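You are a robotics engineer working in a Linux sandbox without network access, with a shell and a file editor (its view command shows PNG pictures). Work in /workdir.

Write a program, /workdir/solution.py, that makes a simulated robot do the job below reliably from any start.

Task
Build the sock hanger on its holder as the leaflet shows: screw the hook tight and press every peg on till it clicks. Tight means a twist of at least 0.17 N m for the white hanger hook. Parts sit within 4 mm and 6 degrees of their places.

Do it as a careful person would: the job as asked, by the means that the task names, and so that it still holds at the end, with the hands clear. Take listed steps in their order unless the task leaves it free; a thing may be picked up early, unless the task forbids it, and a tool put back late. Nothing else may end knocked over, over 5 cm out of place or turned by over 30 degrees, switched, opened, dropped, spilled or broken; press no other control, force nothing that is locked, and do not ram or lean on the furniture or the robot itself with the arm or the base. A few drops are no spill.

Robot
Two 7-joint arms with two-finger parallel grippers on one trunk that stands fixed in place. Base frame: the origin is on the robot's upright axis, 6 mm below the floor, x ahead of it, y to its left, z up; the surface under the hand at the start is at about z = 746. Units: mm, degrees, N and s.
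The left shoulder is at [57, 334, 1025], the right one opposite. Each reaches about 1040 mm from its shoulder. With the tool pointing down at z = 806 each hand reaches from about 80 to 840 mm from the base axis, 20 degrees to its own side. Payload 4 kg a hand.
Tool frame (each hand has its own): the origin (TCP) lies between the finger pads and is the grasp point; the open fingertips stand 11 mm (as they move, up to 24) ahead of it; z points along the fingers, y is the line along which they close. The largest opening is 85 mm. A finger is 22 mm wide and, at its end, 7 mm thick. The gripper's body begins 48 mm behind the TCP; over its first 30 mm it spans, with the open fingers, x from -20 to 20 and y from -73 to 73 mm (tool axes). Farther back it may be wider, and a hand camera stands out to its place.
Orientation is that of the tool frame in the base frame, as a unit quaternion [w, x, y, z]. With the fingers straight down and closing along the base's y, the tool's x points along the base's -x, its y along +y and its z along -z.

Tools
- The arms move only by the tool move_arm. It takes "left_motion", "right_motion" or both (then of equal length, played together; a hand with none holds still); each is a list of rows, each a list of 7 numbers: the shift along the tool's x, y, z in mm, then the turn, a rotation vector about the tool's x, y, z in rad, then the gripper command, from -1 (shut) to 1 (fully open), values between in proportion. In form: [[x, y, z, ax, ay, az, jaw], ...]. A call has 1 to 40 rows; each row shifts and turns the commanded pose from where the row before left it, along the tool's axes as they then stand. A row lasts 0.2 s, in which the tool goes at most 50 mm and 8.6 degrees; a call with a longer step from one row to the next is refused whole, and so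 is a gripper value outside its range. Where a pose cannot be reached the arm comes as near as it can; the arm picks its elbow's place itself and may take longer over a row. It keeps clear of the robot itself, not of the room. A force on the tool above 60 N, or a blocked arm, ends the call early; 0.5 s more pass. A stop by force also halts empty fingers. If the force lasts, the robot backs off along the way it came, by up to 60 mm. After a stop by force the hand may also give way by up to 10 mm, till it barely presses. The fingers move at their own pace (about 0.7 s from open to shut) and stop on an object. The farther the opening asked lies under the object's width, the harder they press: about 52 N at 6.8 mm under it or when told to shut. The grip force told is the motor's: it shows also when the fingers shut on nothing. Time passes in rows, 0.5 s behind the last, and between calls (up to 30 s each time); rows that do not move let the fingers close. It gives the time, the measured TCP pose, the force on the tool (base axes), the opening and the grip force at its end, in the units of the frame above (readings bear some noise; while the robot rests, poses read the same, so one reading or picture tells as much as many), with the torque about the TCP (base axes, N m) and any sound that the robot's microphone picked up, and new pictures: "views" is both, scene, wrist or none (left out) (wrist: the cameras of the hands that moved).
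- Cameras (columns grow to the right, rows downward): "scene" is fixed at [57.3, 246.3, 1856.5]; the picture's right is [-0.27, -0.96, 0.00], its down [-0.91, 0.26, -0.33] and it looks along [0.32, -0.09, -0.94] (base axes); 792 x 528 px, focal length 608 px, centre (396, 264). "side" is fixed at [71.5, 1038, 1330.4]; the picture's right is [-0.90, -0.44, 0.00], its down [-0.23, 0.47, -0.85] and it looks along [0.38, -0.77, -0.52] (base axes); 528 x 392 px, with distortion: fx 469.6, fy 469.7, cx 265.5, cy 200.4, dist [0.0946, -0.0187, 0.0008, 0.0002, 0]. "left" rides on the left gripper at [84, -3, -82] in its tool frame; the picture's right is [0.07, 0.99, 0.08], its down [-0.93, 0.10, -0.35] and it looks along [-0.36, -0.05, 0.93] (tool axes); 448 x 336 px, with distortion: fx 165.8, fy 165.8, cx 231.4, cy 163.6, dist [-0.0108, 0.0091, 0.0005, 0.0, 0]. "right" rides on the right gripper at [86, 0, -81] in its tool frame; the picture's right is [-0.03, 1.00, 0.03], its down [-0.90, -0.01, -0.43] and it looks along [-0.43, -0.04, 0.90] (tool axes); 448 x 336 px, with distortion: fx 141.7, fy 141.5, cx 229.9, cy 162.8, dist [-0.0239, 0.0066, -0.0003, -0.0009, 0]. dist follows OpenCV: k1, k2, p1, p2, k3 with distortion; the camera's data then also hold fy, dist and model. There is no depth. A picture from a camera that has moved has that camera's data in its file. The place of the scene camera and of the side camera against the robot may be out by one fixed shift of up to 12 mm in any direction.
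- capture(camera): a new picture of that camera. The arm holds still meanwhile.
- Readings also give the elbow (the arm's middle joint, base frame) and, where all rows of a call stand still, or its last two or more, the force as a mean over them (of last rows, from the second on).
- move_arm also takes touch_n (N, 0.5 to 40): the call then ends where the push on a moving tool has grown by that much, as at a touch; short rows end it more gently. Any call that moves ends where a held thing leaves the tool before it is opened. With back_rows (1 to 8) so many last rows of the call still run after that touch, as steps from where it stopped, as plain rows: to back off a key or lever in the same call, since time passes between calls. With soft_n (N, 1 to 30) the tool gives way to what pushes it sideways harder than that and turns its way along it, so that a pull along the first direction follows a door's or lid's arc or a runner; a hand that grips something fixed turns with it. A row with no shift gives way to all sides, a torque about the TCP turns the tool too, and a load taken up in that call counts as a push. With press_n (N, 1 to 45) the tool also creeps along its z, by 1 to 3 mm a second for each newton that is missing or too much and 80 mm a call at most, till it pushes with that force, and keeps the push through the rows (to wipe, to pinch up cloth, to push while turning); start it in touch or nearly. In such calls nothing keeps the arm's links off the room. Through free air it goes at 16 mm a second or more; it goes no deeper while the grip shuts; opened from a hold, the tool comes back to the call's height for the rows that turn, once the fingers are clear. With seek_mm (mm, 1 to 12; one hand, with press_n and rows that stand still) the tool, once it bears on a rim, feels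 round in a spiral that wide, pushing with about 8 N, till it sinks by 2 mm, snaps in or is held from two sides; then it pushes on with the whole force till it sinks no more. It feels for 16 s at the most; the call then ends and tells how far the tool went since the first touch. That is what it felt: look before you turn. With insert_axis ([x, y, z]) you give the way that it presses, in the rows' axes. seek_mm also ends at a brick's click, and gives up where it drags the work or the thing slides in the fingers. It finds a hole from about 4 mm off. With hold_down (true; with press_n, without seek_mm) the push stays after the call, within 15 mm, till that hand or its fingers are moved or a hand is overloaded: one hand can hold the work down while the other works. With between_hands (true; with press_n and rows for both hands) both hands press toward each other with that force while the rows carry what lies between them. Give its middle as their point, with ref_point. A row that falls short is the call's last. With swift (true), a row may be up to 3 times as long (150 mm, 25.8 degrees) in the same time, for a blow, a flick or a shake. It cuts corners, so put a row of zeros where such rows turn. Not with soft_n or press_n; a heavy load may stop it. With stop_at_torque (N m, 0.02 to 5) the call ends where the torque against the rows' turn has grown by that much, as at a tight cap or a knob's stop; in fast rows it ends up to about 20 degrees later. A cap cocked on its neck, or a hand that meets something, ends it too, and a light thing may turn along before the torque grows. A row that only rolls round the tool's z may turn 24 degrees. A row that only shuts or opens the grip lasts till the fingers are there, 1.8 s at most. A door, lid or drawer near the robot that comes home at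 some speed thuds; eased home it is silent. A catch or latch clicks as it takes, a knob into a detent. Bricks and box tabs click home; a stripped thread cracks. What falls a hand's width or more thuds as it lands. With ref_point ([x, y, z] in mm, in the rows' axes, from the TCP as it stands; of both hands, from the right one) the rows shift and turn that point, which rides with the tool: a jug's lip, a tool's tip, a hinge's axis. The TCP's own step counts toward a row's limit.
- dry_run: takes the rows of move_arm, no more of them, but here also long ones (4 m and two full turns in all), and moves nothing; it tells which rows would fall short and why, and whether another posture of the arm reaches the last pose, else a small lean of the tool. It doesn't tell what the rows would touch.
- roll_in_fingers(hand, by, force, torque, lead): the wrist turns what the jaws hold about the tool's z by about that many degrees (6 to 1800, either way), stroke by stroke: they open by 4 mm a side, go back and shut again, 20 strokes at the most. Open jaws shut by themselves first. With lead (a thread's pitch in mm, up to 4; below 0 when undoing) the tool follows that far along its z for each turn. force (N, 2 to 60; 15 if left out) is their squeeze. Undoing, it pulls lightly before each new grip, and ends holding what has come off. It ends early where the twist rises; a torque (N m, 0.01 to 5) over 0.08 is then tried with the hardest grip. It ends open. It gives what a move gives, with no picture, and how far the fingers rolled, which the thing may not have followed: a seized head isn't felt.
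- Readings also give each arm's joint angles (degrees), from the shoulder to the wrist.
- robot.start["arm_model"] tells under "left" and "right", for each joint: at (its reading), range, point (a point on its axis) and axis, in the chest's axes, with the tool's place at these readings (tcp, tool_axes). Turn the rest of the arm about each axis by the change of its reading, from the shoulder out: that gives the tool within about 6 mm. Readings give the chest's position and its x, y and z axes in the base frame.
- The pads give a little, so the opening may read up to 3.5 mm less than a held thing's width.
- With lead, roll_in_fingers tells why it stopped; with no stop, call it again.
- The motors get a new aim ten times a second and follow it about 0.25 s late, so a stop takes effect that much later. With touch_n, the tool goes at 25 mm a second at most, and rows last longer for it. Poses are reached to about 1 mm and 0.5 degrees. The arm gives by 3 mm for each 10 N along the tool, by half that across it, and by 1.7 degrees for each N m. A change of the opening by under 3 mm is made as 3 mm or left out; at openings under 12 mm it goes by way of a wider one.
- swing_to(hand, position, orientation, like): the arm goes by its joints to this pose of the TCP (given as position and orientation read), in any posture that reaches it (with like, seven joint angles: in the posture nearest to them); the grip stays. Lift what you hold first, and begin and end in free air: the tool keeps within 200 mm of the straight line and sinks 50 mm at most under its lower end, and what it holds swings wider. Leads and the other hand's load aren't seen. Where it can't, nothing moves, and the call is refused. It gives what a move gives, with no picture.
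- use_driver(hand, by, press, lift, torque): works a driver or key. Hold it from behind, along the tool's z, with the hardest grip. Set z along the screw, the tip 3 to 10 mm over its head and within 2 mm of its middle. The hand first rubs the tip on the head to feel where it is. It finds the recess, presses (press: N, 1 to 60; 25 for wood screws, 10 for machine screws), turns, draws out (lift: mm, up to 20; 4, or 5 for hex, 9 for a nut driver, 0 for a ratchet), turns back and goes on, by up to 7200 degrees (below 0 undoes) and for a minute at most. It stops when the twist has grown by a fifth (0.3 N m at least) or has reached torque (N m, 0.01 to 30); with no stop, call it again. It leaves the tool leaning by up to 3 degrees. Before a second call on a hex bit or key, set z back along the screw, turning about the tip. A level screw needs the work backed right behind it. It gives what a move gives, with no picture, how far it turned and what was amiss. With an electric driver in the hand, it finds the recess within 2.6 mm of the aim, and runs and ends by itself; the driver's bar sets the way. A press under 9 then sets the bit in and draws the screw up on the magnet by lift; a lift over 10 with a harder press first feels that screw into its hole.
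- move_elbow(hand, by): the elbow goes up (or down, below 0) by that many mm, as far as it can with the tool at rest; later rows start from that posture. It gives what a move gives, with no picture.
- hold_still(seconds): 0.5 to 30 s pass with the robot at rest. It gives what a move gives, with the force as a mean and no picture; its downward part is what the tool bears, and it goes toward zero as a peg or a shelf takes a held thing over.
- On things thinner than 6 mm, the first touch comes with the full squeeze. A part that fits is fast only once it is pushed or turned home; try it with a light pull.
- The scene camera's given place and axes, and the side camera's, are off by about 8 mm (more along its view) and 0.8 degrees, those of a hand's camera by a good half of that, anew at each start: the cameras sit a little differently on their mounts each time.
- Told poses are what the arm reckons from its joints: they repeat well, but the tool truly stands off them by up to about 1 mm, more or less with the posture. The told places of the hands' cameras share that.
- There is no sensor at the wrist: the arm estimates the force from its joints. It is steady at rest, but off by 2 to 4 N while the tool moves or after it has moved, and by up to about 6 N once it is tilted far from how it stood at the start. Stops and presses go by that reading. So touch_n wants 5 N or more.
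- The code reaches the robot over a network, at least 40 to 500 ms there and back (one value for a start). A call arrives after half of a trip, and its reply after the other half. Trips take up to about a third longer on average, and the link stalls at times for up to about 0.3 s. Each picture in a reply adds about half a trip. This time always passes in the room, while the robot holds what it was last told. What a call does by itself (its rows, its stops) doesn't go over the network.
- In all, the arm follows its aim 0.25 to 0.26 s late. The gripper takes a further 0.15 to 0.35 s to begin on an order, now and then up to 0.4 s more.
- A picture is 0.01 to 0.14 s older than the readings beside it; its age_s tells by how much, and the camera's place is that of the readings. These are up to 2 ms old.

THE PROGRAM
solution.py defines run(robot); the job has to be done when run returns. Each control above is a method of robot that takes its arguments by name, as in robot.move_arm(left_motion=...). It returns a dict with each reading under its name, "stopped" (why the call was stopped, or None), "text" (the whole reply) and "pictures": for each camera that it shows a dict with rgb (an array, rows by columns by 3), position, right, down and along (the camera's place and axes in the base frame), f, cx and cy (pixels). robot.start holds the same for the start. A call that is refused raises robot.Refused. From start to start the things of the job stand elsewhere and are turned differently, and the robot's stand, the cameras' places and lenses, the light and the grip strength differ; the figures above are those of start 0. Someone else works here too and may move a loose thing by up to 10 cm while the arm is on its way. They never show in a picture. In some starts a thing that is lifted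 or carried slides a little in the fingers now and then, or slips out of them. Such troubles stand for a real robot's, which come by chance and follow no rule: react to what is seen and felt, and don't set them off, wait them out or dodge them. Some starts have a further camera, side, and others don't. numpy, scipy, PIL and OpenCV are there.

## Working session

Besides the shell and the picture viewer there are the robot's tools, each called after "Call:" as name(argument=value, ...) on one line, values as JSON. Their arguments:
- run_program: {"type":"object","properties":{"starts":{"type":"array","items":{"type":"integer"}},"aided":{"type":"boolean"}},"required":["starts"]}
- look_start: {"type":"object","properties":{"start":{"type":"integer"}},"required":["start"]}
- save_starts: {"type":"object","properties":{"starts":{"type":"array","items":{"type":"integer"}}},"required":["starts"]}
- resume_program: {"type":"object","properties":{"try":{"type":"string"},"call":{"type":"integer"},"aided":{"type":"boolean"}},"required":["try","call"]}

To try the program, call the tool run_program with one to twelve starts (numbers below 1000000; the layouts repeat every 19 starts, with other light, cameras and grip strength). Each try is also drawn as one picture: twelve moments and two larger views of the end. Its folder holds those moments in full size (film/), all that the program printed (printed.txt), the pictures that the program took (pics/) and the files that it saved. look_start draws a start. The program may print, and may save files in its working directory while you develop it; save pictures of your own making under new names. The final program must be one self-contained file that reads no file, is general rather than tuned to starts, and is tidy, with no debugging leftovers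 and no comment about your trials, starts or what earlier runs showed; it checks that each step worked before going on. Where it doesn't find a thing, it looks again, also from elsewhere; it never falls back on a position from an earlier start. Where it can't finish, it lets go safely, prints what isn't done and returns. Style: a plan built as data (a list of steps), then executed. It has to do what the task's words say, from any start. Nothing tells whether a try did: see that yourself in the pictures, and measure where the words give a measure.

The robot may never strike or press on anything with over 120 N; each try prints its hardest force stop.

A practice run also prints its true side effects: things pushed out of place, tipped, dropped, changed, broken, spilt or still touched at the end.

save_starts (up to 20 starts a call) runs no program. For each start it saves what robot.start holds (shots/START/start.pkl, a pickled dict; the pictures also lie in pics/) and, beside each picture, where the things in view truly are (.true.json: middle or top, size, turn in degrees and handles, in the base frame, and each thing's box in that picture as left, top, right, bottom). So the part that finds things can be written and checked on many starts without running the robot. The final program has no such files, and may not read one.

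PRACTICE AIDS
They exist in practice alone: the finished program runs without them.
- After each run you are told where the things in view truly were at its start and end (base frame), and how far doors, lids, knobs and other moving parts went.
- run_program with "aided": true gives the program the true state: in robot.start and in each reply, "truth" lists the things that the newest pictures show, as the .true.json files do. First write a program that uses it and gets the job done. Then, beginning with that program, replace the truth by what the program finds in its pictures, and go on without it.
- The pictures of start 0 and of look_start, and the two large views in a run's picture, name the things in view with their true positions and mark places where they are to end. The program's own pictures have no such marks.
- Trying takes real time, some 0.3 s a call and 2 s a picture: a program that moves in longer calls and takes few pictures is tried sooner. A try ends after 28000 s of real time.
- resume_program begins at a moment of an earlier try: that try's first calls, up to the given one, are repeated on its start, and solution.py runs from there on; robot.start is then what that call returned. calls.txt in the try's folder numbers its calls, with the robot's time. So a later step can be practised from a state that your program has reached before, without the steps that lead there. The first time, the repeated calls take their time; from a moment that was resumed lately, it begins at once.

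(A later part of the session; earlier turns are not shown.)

```bash
cd /workdir && cat src/30_pic.py src/40_fit.py src/50_holder.py src/55_leaflet.py src/60_find.py
```

```text
# ---------------------------------------------------------------- pictures

HUES = {"teal": (182, 32, 0.42), "yellow": (50, 19, 0.42), "pink": (338, 24, 0.28), "wood": (22, 24, 0.32),
        "warm": (10, 55, 0.28)}


def ramp(value, low, high):
    return np.clip((value - low) / (high - low), 0, 1)


def sample(image, uv):
    """The image at pixel places of any array shape."""
    flat = np.asarray(uv, np.float32).reshape(-1, 2)
    grid = np.resize(flat, (len(flat) // 1024 + 1, 1024, 2))
    out = cv2.remap(image, grid[..., 0], grid[..., 1], cv2.INTER_LINEAR, borderMode=cv2.BORDER_REPLICATE)
    return out.reshape((-1,) + image.shape[2:])[:len(flat)].reshape(uv.shape[:-1] + image.shape[2:])


class Shot:
    """One picture with its camera; `fix` corrects the camera's told place."""

    def __init__(self, picture, name, fix):
        self.name, self.tool, self.robot, self.woods = name, None, [], []
        left, _, right = np.linalg.svd(np.c_[picture["right"], picture["down"], picture["along"]])
        self.told = frame(picture["position"], left @ right)
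        self.pose = self.told @ fix
        self.focal = np.array([picture["f"], picture.get("fy", picture["f"])])
        self.centre = np.array([picture["cx"], picture["cy"]]) - 0.5
        self.dist = np.array(picture.get("dist", np.zeros(5)), float)
        self.size = np.array(picture["rgb"].shape[1::-1])
        self.rgb = self._balanced(np.asarray(picture["rgb"], np.float32))
        self._paints = {}

    @staticmethod
    def _balanced(rgb):
        pixels = rgb[::3, ::3].reshape(-1, 3)
        pixels = pixels[(pixels.min(1) > 50) & (pixels.max(1) < 250)]
        tints = np.log(pixels) - np.log(pixels).mean(1, keepdims=True)
        cast = np.zeros(3, np.float32)
        for width in (0.22, 0.15, 0.1):
            greys = tints[np.linalg.norm(tints - cast, axis=1) < width]
            cast = np.median(greys, 0) if len(greys) > 100 else cast
        return rgb * np.exp(-cast)

    def paint(self, colour):
        """How well each pixel fits a colour, from 0 to 1."""
        if colour not in self._paints:
            self._paints[colour] = self._paint(colour).astype(np.float32)
        return self._paints[colour]

    def _paint(self, colour):
        rgb = cv2.GaussianBlur(self.rgb, (0, 0), 0.5)
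        hue, sat, val = cv2.split(cv2.cvtColor(rgb, cv2.COLOR_RGB2HSV))
        if colour == "black":
            return ramp(val, 75, 35)
        if colour == "white":
            return ramp(sat, 0.34, 0.2) * ramp(val, 40, 90)
        if colour == "plastic":
            light, warm = (self._over_table(image) for image in (np.log(val + 20), (rgb @ [0.5, 0.5, -1]) / (val + 60)))
            return self.paint("white") * np.maximum(ramp(light, 0.06, 0.2), ramp(warm, 0.012, 0.04))
        middle, width, least = HUES[colour]
        fit = ramp(np.abs(wrap(hue - middle)), width + 4, width - 4) * ramp(sat, least - 0.1, least + 0.1) * ramp(sat * val, 8, 20)
        return fit * self._over_wood((rgb[..., 1] - rgb[..., 2]) / (rgb[..., 0] + 40)) if colour == "yellow" else fit

    def _over_table(self, image):
        """By how much the image exceeds the grey ground round each pixel."""
        grey = self.paint("white")[4::8, 4::8] > 0.5
        nearest = ndimage.distance_transform_edt(~grey, return_distances=False, return_indices=True)
        ground = ndimage.median_filter(cv2.blur(image, (3, 3))[4::8, 4::8][tuple(nearest)], 15)
        return image - cv2.resize(ground, tuple(self.size))

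    def _over_wood(self, yellowness):
        """How clearly each pixel is yellower than the wood that lies behind it."""
        level = np.full(yellowness.shape, 0.2)
        for solid in self.woods:
            patch = depths(self, [solid]) < FAR
            wooden = patch & (self.paint("warm") > 0.5)
            if wooden.sum() > 50:
                level[ndimage.binary_dilation(patch, iterations=3)] = max(np.percentile(yellowness[wooden], 55), 0.2)
        return ramp(yellowness - level, 0.02, 0.09)

    def pixels(self, local):
        x, y = np.moveaxis(np.clip(local[..., :2] / np.maximum(local[..., 2:], 1.0), -3, 3), -1, 0)
        k1, k2, p1, p2, k3 = self.dist
        r2 = np.minimum(x * x + y * y, (((self.size / 2 + 40) / self.focal) ** 2).sum())
        bulge = 1 + r2 * (k1 + r2 * (k2 + r2 * k3))
        bent = np.stack([x * bulge + 2 * p1 * x * y + p2 * (r2 + 2 * x * x),
                         y * bulge + 2 * p2 * x * y + p1 * (r2 + 2 * y * y)], -1)
        return bent * self.focal + self.centre

    def local(self, points):
        return (points - self.pose[:3, 3]) @ self.pose[:3, :3]

    def project(self, points):
        return self.pixels(self.local(points))

    def shows(self, uv, margin=2.0):
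        return ((uv > margin) & (uv < self.size - 1 - margin)).all(-1)

    def rays(self, uv):
        uv = np.asarray(uv, float)
        local = np.concatenate([(uv - self.centre) / self.focal, np.ones(uv.shape[:-1] + (1,))], -1)
        for _ in range(8):
            local[..., :2] += (uv - self.pixels(local)) / self.focal
        return unit(local @ self.pose[:3, :3].T)

    def on_level(self, uv, height):
        rays, eye = self.rays(uv), self.pose[:3, 3]
        return eye + rays * (height - eye[2]) / np.minimum(rays[..., 2:], -1e-3)


# ---------------------------------------------------------------- fitting shapes to pictures

FINE, FAR = 3, 1e5


def contour(shot, local, fine):
    return cv2.convexHull(np.round(((shot.pixels(local) + 0.5) * fine - 0.5) * 16).astype(np.int32))


def cover(shot, solids):
    """Mask of convex solids, FINE times finer than the picture."""
    mask = np.zeros(shot.size[::-1] * FINE, np.uint8)
    for local in map(shot.local, solids):
        if local[:, 2].min() > 5:
            cv2.fillConvexPoly(mask, contour(shot, local, FINE), 1, shift=4)
    return mask


def depths(shot, solids, onto=None):
    """For each pixel, about how far off the nearest of the solids is."""
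    image = np.full(shot.size[::-1], FAR, np.float32)
    for local in sorted(map(shot.local, solids), key=lambda points: -points[:, 2].mean()):
        if local[:, 2].mean() > 10:
            cv2.fillConvexPoly(image, contour(shot, local, 1), local[:, 2].mean(), shift=4)
    return image if onto is None else np.minimum(image, onto)


def lookup(image, uv, fine=1):
    cells = np.clip(((uv + 0.5) * fine).astype(int), 0, np.array(image.shape[::-1]) - 1)
    return image[cells[..., 1], cells[..., 0]]


def trace(shot, loop, spacing=1.5):
    """Points evenly spaced in the picture along a closed loop, with their outward normals there."""
    loop = np.vstack([loop, loop[:1]])
    uv = shot.project(loop)
    way = np.r_[0, np.cumsum(np.linalg.norm(np.diff(uv, axis=0), axis=1) + 1e-9)]
    at = np.arange(spacing / 2, way[-1], spacing)
    edge = np.searchsorted(way, at) - 1
    step = loop[edge + 1] - loop[edge]
    points = loop[edge] + step * ((at - way[edge]) / np.diff(way)[edge])[:, None]
    along = unit(shot.project(points + 0.01 * step) - shot.project(points))
    sense = np.sign((uv[:-1, 0] * uv[1:, 1] - uv[1:, 0] * uv[:-1, 1]).sum())
    return points, sense * along[:, ::-1] * [1, -1]


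def outline(shot, solids):
    """Points and normals of the outline of a union of convex solids."""
    traces = [trace(shot, solid[cv2.convexHull(shot.project(solid).astype(np.float32), returnPoints=False)[:, 0]])
              for solid in solids]
    points, normals = (np.vstack(part) for part in zip(*traces))
    uv, own = shot.project(points), cover(shot, solids)
    keep = lookup(own, uv + normals, FINE) + lookup(own, uv + 2.5 * normals, FINE) == 0
    return points[keep], normals[keep]


def in_sight(shot, points, normals, screen):
    """Those outline points that nothing in the depth image `screen` hides."""
    local = shot.local(points)
    uv = shot.pixels(local)
    keep = shot.shows(uv, 4) & (local[:, 2] > 20)
    for reach in (-2.5, 0, 2.5):
        keep &= lookup(screen, uv + reach * normals) > local[:, 2] + 8
    return points[keep], normals[keep]


class Edges:
    """Where the picture's edges of a colour lie along the normals of outline points."""

    STEP = 0.5

    def __init__(self, shot, points, normals, colour, reach):
        self.shot, self.asked = shot, len(points)
        offsets = np.arange(-reach - 2, reach + 2.01, self.STEP)
        uv = shot.project(points)
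        line = uv[:, None] + offsets[:, None] * normals[:, None]
        rgb, paint = sample(shot.rgb, line), sample(shot.paint(colour), line)
        change = np.roll(rgb, 1, 1) - np.roll(rgb, -1, 1)
        light = change.mean(2)
        tint = np.linalg.norm(change - light[..., None], axis=2)
        inside, outside = np.roll(paint, 3, 1), np.roll(paint, -3, 1)
        if colour == "white":
            slope, gate = np.hypot(light, tint), inside * np.where(light > 0, 1.0, 0.5)
        elif colour == "plastic":
            slope, gate = np.hypot(light, 2 * tint), ramp(inside - outside, -0.4, 0.6)
        elif colour == "black":
            slope, gate = np.maximum(-light, 0), ramp(np.roll(rgb.max(2), 3, 1), 140, 90)
        else:
            slope, gate = np.hypot(0.35 * light, tint), ramp(inside - outside, 0.1, 0.6)
        peak = (slope >= np.roll(slope, 1, 1)) & (slope > np.roll(slope, -1, 1)) & (np.abs(offsets) <= reach)
        score = peak * gate * np.sqrt(np.maximum(slope - 3, 0)) * (1 - 0.5 * (offsets / reach) ** 2)
        rows = np.flatnonzero(score.max(1, initial=0) > 0.6)
        best = score[rows].argmax(1)
        around = best[:, None] + np.arange(-2, 3)
        weights = np.maximum(slope[rows[:, None], around] - 0.6 * slope[rows, best][:, None], 0)
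        self.offsets = (weights * offsets[around]).sum(1) / weights.sum(1)
        self.points, self.normals = points[rows], normals[rows]
        self.found = uv[rows] + self.offsets[:, None] * self.normals

    def misfit(self, local):
        """Pixels by which the points, given in the camera's frame, stand outside the found edges."""
        return ((self.shot.pixels(local) - self.found) * self.normals).sum(1)


def solve(misfit, values, spreads, width):
    """A robust Gauss-Newton step; `spreads` say how far each value may stray from zero."""
    spreads, errors = np.asarray(spreads, float), misfit(values)
    slopes = np.stack([(misfit(values + step) - errors) * 1e3 for step in np.diag(spreads * 1e-3)], 1)
    strayed, move = values / spreads, np.zeros(len(values))
    for scale in (4, 2, 1, 1, 1):
        weighted = slopes.T / (1 + ((errors + slopes @ move) / (scale * width)) ** 2) ** 2
        move = -np.linalg.solve(weighted @ slopes + np.eye(len(values)), weighted @ errors + strayed)
    return values + move * spreads


def adjust(features, place, spreads, views, reaches, camera=lambda values, shot: shot.pose):
    """Move a model till its outlines lie on the edges in the (shot, screen) views.

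    `place(values)` is the model's pose, `camera(values, shot)` the camera's, and `features(shot, pose)` lists the
    outlines as (points, normals, colour); black ones belong to the hand. Each view may be off a little, and each
    colour may bleed a little. Gives the values and the share of the outlines that found an edge.
    """
    count = len(spreads)
    spreads = np.r_[spreads, [0.35] * 3 * len(views), [0.25] * 3]
    values = np.zeros(len(spreads))
    for reach in reaches:
        pose, found = place(values[:count]), []
        for view, (shot, screen) in enumerate(views):
            shot.pose = camera(values[:count], shot)
            for kind, (points, normals, colour) in enumerate(features(shot, pose)):
                edges = Edges(shot, *((points, normals) if colour == "black" else in_sight(shot, points, normals, screen)),
                              colour, reach)
                found.append((edges, view, kind, None if colour == "black" else apply(np.linalg.inv(pose), edges.points)))

        def misfit(trial):
            model, offsets, bleeds = place(trial[:count]), trial[count:-3].reshape(-1, 3), trial[-3:]
            eyes = [inverse(camera(trial[:count], shot)) for shot, _ in views]
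            return np.concatenate([
                edges.misfit(apply(eyes[view], edges.points if own is None else apply(model, own) + offsets[view])) + bleeds[kind]
                for edges, view, kind, own in found])

        values = solve(misfit, values, spreads, max(0.4, reach / 4))
    return values[:count], (np.abs(misfit(values)) < 0.9).sum() / max(sum(edges.asked for edges, *_ in found), 8)


# ---------------------------------------------------------------- finding the holder

NOMINAL_TABLE = 746.0


def seen(shot, colour, points, screen):
    """The colour's strength at the points, and whether each is in sight."""
    local = shot.local(points)
    uv = shot.pixels(local)
    visible = shot.shows(uv, 1) & (local[..., 2] > 20) & (lookup(screen, uv) > local[..., 2])
    return sample(shot.paint(colour), uv) * visible, visible


def share_of(colour, points, views):
    """The colour's mean strength over the last axis of the points, in all (shot, screen) views."""
    strength, count = np.sum([seen(shot, colour, points, screen) for shot, screen in views], 0).sum(-1)
    return strength / np.maximum(count, 0.6 * points.shape[-2])


def grid(x0, x1, y0, y1, z, cell):
    return np.stack(np.meshgrid(np.arange(x0, x1, cell), np.arange(y0, y1, cell), [z]), -1).reshape(-1, 3)


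def spot_holder(shots):
    """Roughly where the hub's top is: white above a wooden disc. None if nothing like it is seen."""
    views = [(shot, depths(shot, shot.robot)) for shot in shots]
    places = grid(200, 950, -650, 650, NOMINAL_TABLE - Kit.TABLE, 8)[:, None]
    disc = share_of("wood", places + np.vstack([circle(r, Kit.BASE_TOP, 12) for r in (85, 112)]), views)
    places, disc = places[disc > 0.4], disc[disc > 0.4]
    if not len(places):
        return None
    beyond = share_of("wood", places + circle(152, Kit.BASE_TOP, 24), views)
    hub = share_of("white", places + np.vstack([circle(r, 0, 7) for r in (10, 28)]), views)
    score = (disc - beyond) * np.sqrt(hub)
    return places[score.argmax(), 0] if score.max() > 0.3 else None


def hub_edges(shot, pose, kit):
    """The slots and the far rim of the hub's top; the near rim is white on white."""
    points, normals = trace(shot, apply(pose, kit.hub_face), 1.0)
    local, eye = (apply(np.linalg.inv(pose), p)[..., :2] for p in (points, shot.pose[:3, 3]))
    keep = (np.linalg.norm(local, axis=1) < kit.scale * Kit.HUB_RADIUS - 0.3) | (((eye - local) * local).sum(1) < 0)
    return points[keep], normals[keep], "white"


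def stand_edges(shot, pose, kit, solids=None):
    points, normals = outline(shot, placed(pose, kit.stand.solids[:solids]))
    return *in_sight(shot, points, normals, depths(shot, placed(pose, kit.hub.solids))), "wood"


def pad_edges(shot):
    """The outlines of the open fingers' dark pads."""
    across, tip = np.linspace(-11, 11, 9), finger_tip(85.3)
    face = np.vstack([np.c_[across, 0 * across, tip - 2.3 * (across / 11) ** 2], box(-11, 11, 0, 0, tip - 37, tip - 36)])
    pad = np.vstack([face + 42.65 * Y, face + 43.85 * Y])
    points, normals = outline(shot, placed(shot.tool, [pad, pad * [1, -1, 1]]))
    keep = apply(inverse(shot.tool), points)[:, 2] > tip - 33
    return points[keep], normals[keep], "black"


def measure_holder(shots, near):
    """The holder's pose and size and the camera's correction, from one hand's views of it from all sides."""
    kit, pose, fix, views = Kit(1.0), shift(*near), np.eye(4), []

    def stage(features, reaches):
        views[:] = [(shot, depths(shot, shot.robot)) for shot in shots]

        def place(values):
            return pose @ upright(values[:3], values[3]) @ np.diag([1 + values[4]] * 3 + [1])

        values, share = adjust(lambda shot, at: features(shot, at) + [pad_edges(shot)], place,
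                               [15, 15, 15, 3, 0.06, 5, 5, 5, 0.5, 0.5, 0.5], views, reaches,
                               lambda values, shot: shot.told @ fix @ nudge(values[5:]))
        return place(values), fix @ nudge(values[5:]), share

    def spokes(yaw):
        """How well slots and posts are found at this turn of the holder."""
        slots, posts = ([circle(r, z, 6) for r, z in rings] for rings in ([(24, 0), (33, 0), (38, 0)], [(120, -28), (120, -45)]))
        light = sum(sample(shot.rgb, shot.project(apply(pose @ turn(yaw * Z), np.vstack(slots)))).mean() for shot in shots)
        return share_of("wood", apply(pose @ turn(yaw * Z), np.vstack(posts)), views) - light / len(shots) / 150

    pose, fix, _ = stage(lambda shot, at: [stand_edges(shot, at, kit, 1),
                                           (*outline(shot, placed(at, kit.hub.solids[:1])), "white")], [18, 14, 10, 7, 5])
    pose = pose @ turn(max(range(60), key=spokes) * Z)
    pose, fix, share = stage(lambda shot, at: [stand_edges(shot, at, kit), hub_edges(shot, at, kit)], [4, 3, 2, 1.5, 1.5])
    scale = np.linalg.norm(pose[:3, 0])
    return frame(pose[:3, 3], pose[:3, :3] / scale), scale, fix, share


# ---------------------------------------------------------------- the leaflet

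CARD_WIDTH, CARD_HEIGHT = 450.0, 325.0
CARD_FACE = turn(30 * Y) @ frame(axes=np.c_[-Y, Z, -X])


def card_rim(inset):
    across, up = np.linspace(-0.4, 0.4, 6) * CARD_WIDTH, np.linspace(0.15, 0.85, 5) * CARD_HEIGHT
    return np.array([(u, v, 0) for u in across for v in (inset, CARD_HEIGHT - 1.5 * inset)]
                    + [(side * (CARD_WIDTH / 2 - inset), v, 0) for v in up for side in (1, -1)])


def find_leaflet(shots, hub, table):
    """The card that leans on its foot, brighter than all round it, and the frame of its face."""
    views = [(shot, depths(shot, shot.robot)) for shot in shots]
    places, best = grid(hub[0] + 140, hub[0] + 480, hub[1] - 350, hub[1] + 350, table, 14)[:, None], (0.25, None)
    lights = [cv2.morphologyEx(shot.rgb.min(2), cv2.MORPH_CLOSE, np.ones((7, 7))) for shot in shots]
    for yaw in range(-40, 41, 5):
        rims = [places + apply(turn(yaw * Z) @ CARD_FACE, card_rim(inset)) for inset in (22, -22)]
        contrast, count = 0, 0
        for (shot, screen), light in zip(views, lights):
            inner, outer = map(shot.project, rims)
            visible = shot.shows(inner) & shot.shows(outer) & (np.minimum(lookup(screen, inner), lookup(screen, outer)) == FAR)
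            contrast = contrast + (visible * np.tanh((sample(light, inner) - sample(light, outer)) / 40)).sum(1)
            count = count + visible.sum(1)
        score = contrast / (count + 10)
        if score.max() > best[0]:
            best = score.max(), upright(places[score.argmax(), 0], yaw)
    if best[1] is None:
        return None

    def foot(values):
        return best[1] @ upright([*values[:2], 0], values[2]) @ np.diag([1 + values[3]] * 3 + [1])

    sheet = box(-CARD_WIDTH / 2, CARD_WIDTH / 2, 0, CARD_HEIGHT, -1, 0)
    values, _ = adjust(lambda shot, pose: [(*outline(shot, [apply(pose @ CARD_FACE, sheet)]), "white")], foot,
                       [15, 15, 4, 0.06], views, [14, 10, 7, 5, 3])
    shape = Shape([apply(CARD_FACE, sheet), box(0, 200, -CARD_WIDTH / 2, CARD_WIDTH / 2, 0, 4),
                   box(100, 140, -0.4 * CARD_WIDTH, 0.4 * CARD_WIDTH, 0, 170)], 1 + values[3], 10)
    return Thing("leaflet", shape, "white", foot([*values[:3], 0])), foot(values) @ CARD_FACE


# ---------------------------------------------------------------- finding and measuring things

def guesses(shape, colour, rest, views, points):
    """Poses, best first, of a shape resting as given at which the colour is seen at the given points of it."""
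    offsets = apply(rest, points)
    seeds = [np.empty((0, 3))]
    for shot, screen in views:
        rows, columns = np.nonzero((shot.paint(colour) > 0.5) & (screen == FAR))
        spots = shot.on_level(np.c_[columns, rows], offsets[0, 2])
        seeds.append(spots[np.linalg.norm(spots - shot.pose[:3, 3], axis=1) < 4 * shot.focal[0]])
    cell = np.clip(-shape.distance(points[:1])[0] * 0.6, 2.5, 6)
    seeds = thinned(np.vstack(seeds), cell)
    if len(seeds):
        strength, count = np.sum([seen(shot, colour, seeds, screen) for shot, screen in views], 0)
        seeds = seeds[strength > 0.5 * count + 0.1 * min(len(views), 6)]
    turns = np.array([turn(yaw * Z)[:3, :3] for yaw in range(0, 360, 5)])
    seed, way = (index.ravel() for index in np.indices((len(seeds), len(turns))))
    missing = np.zeros(len(seed))
    for number, offset in enumerate(offsets - offsets[0]):
        if not len(seed):
            return []
        strength, count = np.sum([seen(shot, colour, seeds[seed] + (turns @ offset)[way], screen) for shot, screen in views], 0)
        missing += 1 - (strength + 0.1) / (count + 0.2)
        keep = np.flatnonzero(missing < 0.6 + 0.4 * number)
        keep = keep[np.argsort(missing[keep])[:40000]]
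        seed, way, missing = seed[keep], way[keep], missing[keep]
    found = []
    middles = seeds[seed] + (turns @ (apply(rest, shape.middle) - offsets[0]))[way]
    while len(seed) and len(found) < 30:
        found.append((1 - missing[0] / len(offsets), frame(seeds[seed[0]], turns[way[0]]) @ shift(*-offsets[0]) @ rest))
        keep = (np.linalg.norm(middles - middles[0], axis=1) > 0.4 * shape.radius) | (np.abs(wrap(5 * (way - way[0]))) > 40)
        seed, way, missing, middles = seed[keep], way[keep], missing[keep], middles[keep]
    return found


def closest(views, thing, count):
    """The views that show most of a thing."""
    def worth(view):
        shot, screen = view
        sharpness = shot.focal[0] / np.linalg.norm(shot.local(thing.middle))
        return seen(shot, thing.colour, apply(thing.pose, thing.shape.core), screen)[1].mean() ** 2 * sharpness

    return [view for view in sorted(views, key=worth, reverse=True)[:count] if worth(view) > 0.01]


def refine(thing, views, spreads, reaches, pivot=None):
    """A thing's pose fitted to the views, turning about the pivot's axes, and the share of its outline that fits."""
    if not views:
        return thing.pose, 0.0
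    pivot = shift(*thing.middle) if pivot is None else pivot

    def place(values):
        return pivot @ nudge(values) @ inverse(pivot) @ thing.pose

    values, share = adjust(lambda shot, pose: [(*outline(shot, placed(pose, thing.shape.solids)), thing.colour)],
                           place, spreads, views, reaches)
    return place(values), share


def filled(thing, views):
    """The share of a thing's visible silhouette that has its colour."""
    paints = [shot.paint(thing.colour)[depths(shot, thing.solids) < np.minimum(screen + 8, FAR)] for shot, screen in views]
    return sum(paint.sum() for paint in paints) / max(sum(paint.size for paint in paints), 30)
```

```bash
cd /workdir && cat src/70_rig.py src/75_move.py dev/rec.py dev/d1.py dev/vis.py dev/lay.py tmp/h9.py sl.py
```

```text
# ---------------------------------------------------------------- the robot

OPEN, SHUT = 85.0, 0.0
SIDE = {"left": 1.0, "right": -1.0}
OTHER = {"left": "right", "right": "left"}


class Rig:
    """The robot's controls in terms of poses. `aim` follows each hand's commanded pose."""

    def __init__(self, robot):
        self.robot, self.now = robot, dict(robot.start)
        chest = frame(self.now["chest position"], np.array(self.now["chest axes"]).T)
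        self.arms = {hand: Kinematics(self.now["arm_model"][hand], chest) for hand in HANDS}
        self.aim = {hand: self.pose(hand) for hand in HANDS}
        self.opening = {hand: OPEN for hand in HANDS}
        self.mounts = {hand: [] for hand in HANDS}
        self.fix = {camera: np.eye(4) for camera in HANDS + ("scene", "side")}
        self.sounds = []

    def pose(self, hand):
        w, *xyz = self.now[hand + "_orientation"]
        return frame(self.now[hand + "_position"], Rotation.from_quat([*xyz, w]).as_matrix())

    def joints(self, hand):
        return np.array(self.now[hand + "_joint angles"], float)

    def gap(self, hand):
        return float(np.clip(self.now[hand + "_finger_gap"], SHUT, OPEN))

    def mount(self, hand):
        """The told place of the hand's camera in the tool's frame."""
        mean = np.mean(self.mounts[hand], 0)
        left, _, right = np.linalg.svd(mean[:3, :3])
        return frame(mean[:3, 3], left @ right)

    def body(self, camera):
        """Solids of the robot that may stand in a camera's view."""
        solids = []
        for hand in HANDS:
            parts = gripper(round(self.gap(hand))).solids
            solids += placed(self.pose(hand), parts[:7] if hand == camera else parts)
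            if hand != camera:
                joints = self.arms[hand].forward(self.joints(hand)[None])[1][0, [0, 1, 3, 5]]
                for a, b in zip(joints, joints[1:]):
                    solids += [box(-45, 45, -45, 45, -45, 45) + point for point in np.linspace(a, b, 6)]
        return solids

    def shot(self, camera, picture):
        shot = Shot(picture, camera, self.fix[camera])
        shot.robot = self.body(camera)
        if camera in HANDS:
            self.mounts[camera].append(inverse(self.pose(camera)) @ shot.told)
            shot.tool = shot.told @ inverse(self.mount(camera))
        return shot

    def capture(self, camera):
        return self.shot(camera, self.robot.capture(camera=camera)["pictures"][camera])

    def _note(self, reply):
        self.now.update(reply)
        self.sounds += [line.lower() for line in reply["text"].splitlines() if line.startswith("heard")]

    def rows(self, hand, poses, step=48.0, angle=8.4):
        jaw, rows = self.opening[hand] / OPEN * 2 - 1, []
        for a, b in zip([self.aim[hand]] + poses, poses):
            count = max(1, int(np.ceil(np.max(np.divide(apart(a, b), (step, angle))))))
            stops = [between(a, b, share) for share in np.linspace(0, 1, count + 1)]
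            for move in (inverse(p) @ q for p, q in zip(stops, stops[1:])):
                rows.append([*move[:3, 3].tolist(), *np.radians(turn_of(move)).tolist(), jaw])
        return rows

    def move(self, hand, poses, step=48.0, angle=8.4, rest=0, **options):
        """Go through the poses in straight lines; tells why the robot stopped, if it did."""
        rows = self.rows(hand, poses + poses[-1:] * rest, step, angle)
        for first in range(0, len(rows), 40):
            self._note(self.robot.move_arm(**{hand + "_motion": rows[first:first + 40]}, **options))
            if self.now["stopped"]:
                break
        reached = self.pose(hand)
        astray = self.now["stopped"] or options or max(apart(reached, poses[-1])) > 1.5
        self.aim[hand] = reached if astray else between(poses[-1], reached, 0.3)
        return self.now["stopped"]

    def stay(self, hand, rows=1, **options):
        return self.move(hand, [self.aim[hand]], rest=rows - 1, **options)

    def grip(self, hand, opening):
        self.opening[hand] = float(opening)
        return self.stay(hand)

    def swing(self, hand, pose, posture):
        x, y, z, w = Rotation.from_matrix(pose[:3, :3]).as_quat().tolist()
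        self._note(self.robot.swing_to(hand=hand, position=pose[:3, 3].tolist(), orientation=[w, x, y, z],
                                       like=posture.tolist()))
        self.aim[hand] = self.pose(hand)
        return self.now["stopped"]


# ---------------------------------------------------------------- moving clear of everything

AMPLE = 25.0


class Space:
    """What a hand has to keep clear of: clouds of points, the table, and the table's two ends."""

    def __init__(self, clouds, table, ends):
        self.clouds, self.table, self.ends = clouds, table, ends
        self.lows, self.highs = (np.array([pick(cloud, 0) for cloud in clouds]) for pick in (np.min, np.max))

    def room(self, shape, pose, above=1.0):
        """The gap round a shape at a pose, up to AMPLE; it has to stay `above` the table."""
        corners = apply(pose, shape.corners)
        low, high = corners.min(0), corners.max(0)
        if low[2] < self.table + above or low[1] < self.ends[0] or high[1] > self.ends[1]:
            return -AMPLE
        near = np.flatnonzero(((self.highs > low - AMPLE) & (self.lows < high + AMPLE)).all(1))
        points = apply(inverse(pose), np.vstack([self.clouds[i] for i in near] + [np.empty((0, 3))]))
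        points = points[((points > shape.corners.min(0) - AMPLE) & (points < shape.corners.max(0) + AMPLE)).all(1)]
        return min(shape.distance(points).min(), AMPLE) if len(points) else AMPLE


class Mover:
    """Takes the hands from place to place. `loads` holds, for each hand, a thing and its pose in the tool."""

    def __init__(self, rig, bench):
        self.rig, self.bench = rig, bench
        self.loads, self.parked = {}, set()

    def ends(self):
        middle = self.bench.hub.pose[1, 3]
        return min(-490, middle - 570), max(490, middle + 750)

    def space(self, *without, beside=None):
        clouds = [apply(thing.pose, thing.shape.skin) for thing in self.bench.things if thing not in without]
        if beside:
            clouds.append(apply(self.rig.pose(OTHER[beside]), gripper(round(self.rig.gap(OTHER[beside]))).skin))
        return Space(clouds, self.bench.table, self.ends())

    def _is_free(self, hand, space, postures):
        """Whether the hand, its load and its elbow stay clear while the joints go from posture to posture."""
        path = np.vstack([np.linspace(a, b, int(np.abs((b - a) * [3, 3, 3, 3, 2, 2, 1]).max() / 8) + 2)
                          for a, b in zip(postures, postures[1:])])
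        poses, joints, _ = self.rig.arms[hand].forward(path)
        if joints[1:, 3:, 1].min() < min(space.ends[0] + 45, joints[0, 3:, 1].min()):
            return False
        shapes = [(gripper(round(self.rig.gap(hand))), np.eye(4))]
        if hand in self.loads:
            shapes.append((self.loads[hand][0].shape, self.loads[hand][1]))
        for shape, offset in shapes:
            least = min(AMPLE, *(space.room(shape, pose @ offset) for pose in poses[[0, -1]])) - 3
            if any(space.room(shape, pose @ offset, 12) < least for pose in poses[1:-1]):
                return False
        return True

    def _routes(self, hand, goal, posture):
        """Ways to the goal, the lowest first: a pose to rise to, and the postures to swing through from there."""
        arm, here, joints = self.rig.arms[hand], self.rig.aim[hand], self.rig.joints(hand)

        def lifted(pose, like):
            rises = [shift(z=rise) @ pose for rise in np.arange(35, self.bench.table + 470 - pose[2, 3], 35)]
            return [(pose, like)] + [(up, q) for up in rises if (q := arm.nearest(up, like)) is not None]

        pairs = sorted(itertools.product(lifted(here, joints), lifted(goal, posture)),
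                       key=lambda pair: sum(pose[2, 3] ** 2 for pose, _ in pair))
        for (up, first), (_, last) in pairs:
            yield up, [first, last]
        high = arm.best([self.parking(hand)])[0]
        for (up, first), (_, last) in pairs:
            yield up, [first, np.r_[high[:6], (first[6] + last[6]) / 2], last]

    def _legs(self, hand, first, last):
        """Postures that split a swing into legs that are nearly straight."""
        places = self.rig.arms[hand].forward(np.linspace(first, last, 13))[0][:, :3, 3]
        bulge = np.linalg.norm(places - np.linspace(places[0], places[-1], 13), axis=1).max()
        if bulge < 140 and places[:, 2].min() > places[[0, -1], 2].min() - 30:
            return [last]
        return self._legs(hand, first, (first + last) / 2) + self._legs(hand, (first + last) / 2, last)

    def travel(self, hand, goal, posture):
        rig, arm = self.rig, self.rig.arms[hand]
        self.parked.discard(hand)
        space = self.space(*self.loads.get(hand, ())[:1], beside=hand)
        route = next((route for route in self._routes(hand, goal, posture) if self._is_free(hand, space, route[1])), None)
        if route is None:
            raise Trouble(f"no free way for the {hand} hand")
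        up, postures = route
        if apart(up, rig.aim[hand])[0] > 1:
            self.line(hand, up)
        for leg in [leg for pair in zip(postures, postures[1:]) for leg in self._legs(hand, *pair)]:
            pose = goal if leg is posture else arm.forward(leg[None])[0][0]
            if stopped := rig.swing(hand, pose, leg):
                raise Trouble(f"the {hand} hand was stopped: {stopped}")
        if max(apart(rig.aim[hand], goal)) > 2:
            self.line(hand, goal, rest=1)

    def line(self, hand, *poses, **options):
        if stopped := self.rig.move(hand, list(poses), **options):
            raise Trouble(f"the {hand} hand was stopped: {stopped}")
        if max(apart(self.rig.pose(hand), poses[-1])) > 6:
            raise Trouble(f"the {hand} hand fell short of its aim")

    def parking(self, hand):
        side = SIDE[hand]
        return upright([400, side * max(400, side * self.bench.hub.pose[1, 3] + 460), self.bench.table + 400], 0) @ FINGERS_DOWN

    def park(self, hand):
        if hand not in self.parked:
            self.travel(hand, self.parking(hand), self.rig.arms[hand].best([self.parking(hand)])[0])
            self.parked.add(hand)

    def look(self, hand, target, distance, roll=0.0, lean=(0, 0, 0)):
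        """A picture of a place by a hand's camera, which is rolled and leant about as asked; None if out of reach."""
        arm, eye = self.rig.arms[hand], self.rig.mount(hand)[:3, 3]
        self.park(OTHER[hand])
        outward, space = unit((target - arm.shoulder) * [1, 1, 0]), self.space(beside=hand)
        for farther, extra in itertools.product((0, 50, 100), (0, 12, -12, 24, -24, 36, 48)):
            pose = turn(np.cross(Z, lean - extra * outward)) @ turn((heading(outward) + roll) * Z) @ FINGERS_DOWN
            pose[:3, 3] = target - apply(pose, eye + (distance + farther) * turn(-14 * Y)[:3, 2])
            posture, cost = arm.best([pose])
            if cost < 1.5 and space.room(gripper(round(self.rig.gap(hand))), pose, AMPLE) >= AMPLE:
                self.travel(hand, pose, posture)
                return self.rig.capture(hand)
        return None



import pickle, sys, time
sys.stdout=open('out.txt','w',buffering=1)
LOG=[]
_shot=Rig.shot
def shot_(self,camera,picture):
    c=dict(picture); c.update(hand=camera,tag=getattr(self,'tag',''),fix=self.fix[camera],read={k:v for k,v in self.now.items() if k not in('pictures','text')})
    with open('log.pks','ab') as f: pickle.dump(c,f)
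    LOG.append(0)
    return _shot(self,camera,picture)
Rig.shot=shot_
_swing=Rig.swing
def swing_(self,hand,pose,q):
    q0=self.joints(hand); t0=self.now['clock']; r=_swing(self,hand,pose,q); L=self.now
    print(f'  {t0:.0f}-{L["clock"]:.0f} swing {hand[0]} {np.round(pose[:3,3]).astype(int)} by {np.abs(q-q0).max():.0f} dq {np.abs(q-self.joints(hand)).max():.0f} err {apart(self.pose(hand),pose)[0]:.1f} gap {self.gap(hand)}',np.round(q).astype(int).tolist(),r or '',*[l for l in L['text'].split('\n') if l.startswith('heard')]); return r
Rig.swing=swing_
_move=Rig.move
def move_(self,hand,poses,*a,**k):
    r=_move(self,hand,poses,*a,**k); L=self.now
    print(f'  {L["clock"]:.0f} move {hand[0]} {np.round(poses[-1][:3,3]).astype(int)} err {np.round(self.pose(hand)[:3,3]-poses[-1][:3,3],1).tolist()} {apart(self.pose(hand),poses[-1])[1]:.1f} F{L[hand+"_ft_force"]} Tz {L[hand+"_ft_torque"][2]} gap {self.gap(hand)}',{x:y for x,y in k.items() if x not in('step','rest','angle','insert_axis')} or '',(r or '')[:50],*[l for l in L['text'].split('\n') if l.startswith('heard')]); return r
Rig.move=move_
class Bench: pass
def run(robot):
    rig=Rig(robot); rig.tag='start'
    shots=[rig.shot(c,p) for c,p in robot.start['pictures'].items()]
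    hub=spot_holder(shots); kit=Kit(1.05); b=Bench(); b.table=NOMINAL_TABLE
    card,face=find_leaflet(shots,hub,b.table)
    b.hub=Thing('hub',kit.hub,'white',shift(*hub)); b.things=[b.hub,card,Thing('all',Shape([box(-250,300,-600,600,-5,0)],grain=20),'white',shift(*hub))]
    m=Mover(rig,b)
    for h in HANDS:
        s=SIDE[h]; home=heading(rig.arms[h].shoulder-hub); way=-1 if rig.joints(h)[6]>0 else 1
        rig.tag='leaf'; m.look(h,apply(face,[-40*s,140,0]),290,150*way,-35*card.pose[:3,0])
        rig.tag='hub'
        for roll,side,lean in [(135,70,22),(45,25,22),(-45,-25,22),(-135,-70,22),(-70,0,0)]:
            m.look(h,hub,220,roll*way,lean*turn((home+side)*Z)[:3,0])
        rig.tag='area'
        for dx,dy in [(-60,230),(150,230),(150,430),(-60,430)]: m.look(h,hub+[dx,s*dy,-80],330)
    m.park('right'); rig.tag='park'
    rig.capture('scene')
import sys,pickle,glob,time,json
sys.path[:0]=['/workdir','/workdir/dev']
from mont import mont
for _f in sorted(glob.glob('/workdir/src/*.py')): exec(compile(open(_f).read(),_f,'exec'))
np.set_printoptions(suppress=True,precision=2,linewidth=170)
def pose_of(r,h):
    q=r[h+'_orientation']; return frame(r[h+'_position'],Rotation.from_quat([*q[1:],q[0]]).as_matrix())
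def overlay(shot,uvs,size=560,box=None,pad=12):
    allp=np.vstack([u for u in uvs if len(u)]) if box is None else np.array(box,float)
    allp=np.clip(allp,0,shot.size-1)
    lo=allp.min(0)-pad; hi=allp.max(0)+pad; w=(hi-lo).max(); lo=(lo+hi)/2-w/2; s=size/w
    M=np.array([[s,0,-lo[0]*s],[0,s,-lo[1]*s]])
    m=cv2.warpAffine(np.clip(shot.rgb,0,255).astype(np.uint8)[...,::-1],M,(size,size),flags=cv2.INTER_CUBIC)
    for uv,col in zip(uvs,[(0,0,255),(255,0,0),(0,255,0),(255,0,255)]*9):
        for u in uv: cv2.circle(m,tuple(int(x) for x in np.round((u-lo)*s*4)),4,col,-1,cv2.LINE_AA,2)
    return m
def show(ims,cols=3): mont(ims,'/workdir/tmp/a.png',cols,1.0)
class _R: pass
def records(run):
    f=open((glob.glob(f'/workdir/runs/{run}/log.pks')+glob.glob(f'/workdir/runs/{run}*/log.pks'))[0],'rb'); L=[]
    while True:
        try: L.append(pickle.load(f))
        except EOFError: return L
def shots_of(run,usefix=True):
    L=records(run); r=_R(); r.start=L[0]['read']; rig=Rig(r); S=[]
    for c in L:
        rig.now=c['read']
        if usefix: rig.fix[c['hand']]=c['fix']
        s=rig.shot(c['hand'],c); s.tag=c['tag']; s.rec=c; S.append(s)
    return rig,S
def pic(s,i=''):
    m=np.clip(s.rgb,0,255).astype(np.uint8)[...,::-1].copy(); cv2.putText(m,f'{i} {s.tag}',(3,12),0,0.45,(0,0,255),1); return m
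def calibrated(run):
    rig,S=shots_of(run); cal=pickle.load(open(f'/workdir/runs/{run}/cal.pkl','rb'))
    for s in S:
        if s.name in cal: s.pose=s.told@cal[s.name][2]
    return rig,S,cal['left'][0],(cal['left'][1]+cal['right'][1])/2
def tri(obs):
    A=np.zeros((3,3)); b=np.zeros(3)
    for s,uv in obs:
        d=s.rays(np.array(uv,float)); M=np.eye(3)-np.outer(d,d); A+=M; b+=M@s.pose[:3,3]
    return np.linalg.solve(A,b)
RUNS=[r.split('/')[-2] for r in sorted(glob.glob('/workdir/runs/*/cal.pkl'))]
def best_shots(S,p,n):
    ok=[s for s in S if s.name in HANDS and s.shows(s.project(p),15) and lookup(depths(s,s.robot),s.project(p))==FAR]
    return sorted(ok,key=lambda s:np.linalg.norm(s.local(p)))[:n]
def around(s,p,r,size,uvs=()):
    u=s.project(p); w=r*s.focal[0]/s.local(p)[2]; return overlay(s,list(uvs),size=size,box=[u-w,u+w],pad=0)
import json,glob,pickle,numpy as np,cv2
def truth(s):
    th={}
    for f in glob.glob(f'/workdir/shots/{s}/pics/*.true.json'):
        for t in json.load(open(f))['things']: th[(t['name'],tuple(t['centre']))]=t
    return list(th.values())
def start(s): return pickle.load(open(f'/workdir/shots/{s}/start.pkl','rb'))
def ortho(c,z,x0=100,x1=1100,y0=-800,y1=900,res=3):
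    X,Y=np.meshgrid(np.arange(x1,x0,-res),np.arange(y1,y0,-res),indexing='ij')
    P=np.stack([X,Y,np.full_like(X,z)],-1)-c['position']
    u=P@c['right']/(P@c['along'])*c['f']+c['cx']; v=P@c['down']/(P@c['along'])*c['f']+c['cy']
    return cv2.remap(c['rgb'][...,::-1].copy(),u.astype('f4'),v.astype('f4'),cv2.INTER_LINEAR)
if __name__=='__main__':
    import sys; sys.path.insert(0,'/workdir')
    from mont import mont
    ims=[]
    for s in range(19):
        d=start(s); T=truth(s); z=[t['foot_top_z'][0] for t in T if 'arm' in t['name']][0]
        m=ortho(d['pictures']['scene'],int(z),res=4)
        for y in(334,-334):
            cv2.circle(m,(int((900-y)/4),int((1100-60)/4)),int(715/4),(0,0,255) if y>0 else (0,255,0),1)
        cv2.putText(m,str(s),(3,15),0,0.6,(0,255,255),2)
        ims.append(m)
    mont(ims,'/workdir/tmp/a.png',4,1)
exec(open('dev/vis.py').read())
from lay import truth
# rack geometry from true peg places
ims=[]
for run in RUNS:
    rig,S,hub,sc=calibrated(run); T=truth(int(run.split('start')[1])%19); kit=Kit(sc); table=hub[2,3]+sc*Kit.TABLE
    rack=Shape([box(-80,80,-54,54,0,24)],sc,5)
    H=[s for s in S if s.name in HANDS]
    views=[(s,depths(s,s.robot+placed(hub,kit.stand.solids+kit.hub.solids))) for s in H]
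    views=[(s,np.where(d<FAR,0,FAR)) for s,d in views]
    t=time.time(); pts=sc*np.array([(0,0,12)]+[(x,y,20) for x,y in [(72,47),(-72,-47),(72,-47),(-72,47),(0,47),(0,-47),(72,0),(-72,0),(30,0),(-30,0),(36,47),(-36,47),(36,-47),(-36,-47)]])
    G=guesses(rack,'warm',shift(z=table),views,pts); print(run,round(time.time()-t,1),[(round(a,2),*np.round(p[:2,3]).astype(int).tolist()) for a,p in G[:7]])
    P=[upright(t['centre'],t['yaw'])@shift(0,-6.75*sc,0) for t in T if 'peg' in t['name']]; done=[]
    for a,p in G:
        near=[q for q in P if np.linalg.norm((q-p)[:2,3])<68*sc]
        if len(near)<2 or any(np.linalg.norm((d-p)[:2,3])<100 for d in done): continue
        done.append(p); th=Thing('rack',rack,'warm',p); V=closest(views,th,5)
        V=[(s,depths(s,[x for q in P for x in placed(q@shift(0,12.3*sc,44.5*sc),kit.peg.solids)],d)) for s,d in V]
        place=lambda v:p@upright([*v[:2],0],v[2])@np.diag([*(1+v[3:6]),1])
        v,q=adjust(lambda s,pose:[(*outline(s,placed(pose,rack.solids)),'warm')],place,[5,5,4,.1,.1,.3],V,[6,4,3,2,2])
        p=place(np.r_[v[:3],0,0,0])
        if (inverse(p)@near[0])[0,0]<0: p=p@turn(180*Z)
        print('   ',round(q,2),(1+v[3:])*[80,54,24],[np.round(np.r_[(inverse(p)@n)[:2,3]/sc,heading((inverse(p)@n)[:3,0])]).astype(int).tolist() for n in near])
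# sl.py run cols scale [idx|a-b ...]
exec(open('/workdir/dev/vis.py').read())
rig,S=shots_of(sys.argv[1]); idx=[]
for a in sys.argv[4:]:
    p=a.split('-'); idx+=list(range(int(p[0]),int(p[-1])+1))
idx=[i for i in idx if i<len(S)] or range(len(S))
mont([cv2.resize(pic(S[i],i),(448,336),interpolation=cv2.INTER_AREA) for i in idx],'/workdir/tmp/a.png',int(sys.argv[2]),float(sys.argv[3]))
```

View /workdir/start0/pics/000_scene.png

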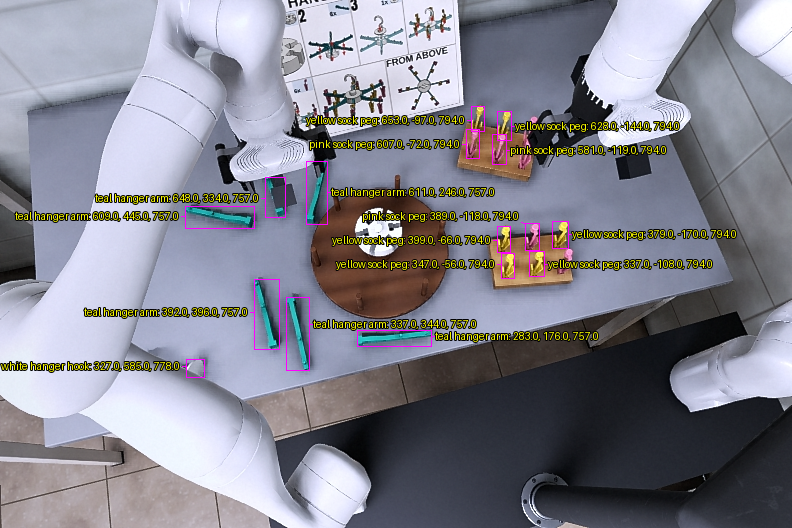

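```bash
cd /workdir && python sl.py 014_start5 5 0.85 && ls runs
```

```text
002_start0
003_start0
004_start0
005_start0
006_start0
008_start0
009_start0
010_start0
011_start0
012_start0
012_start13
013_start1
014_start11
014_start12
014_start15
014_start2
014_start5
014_start9
```

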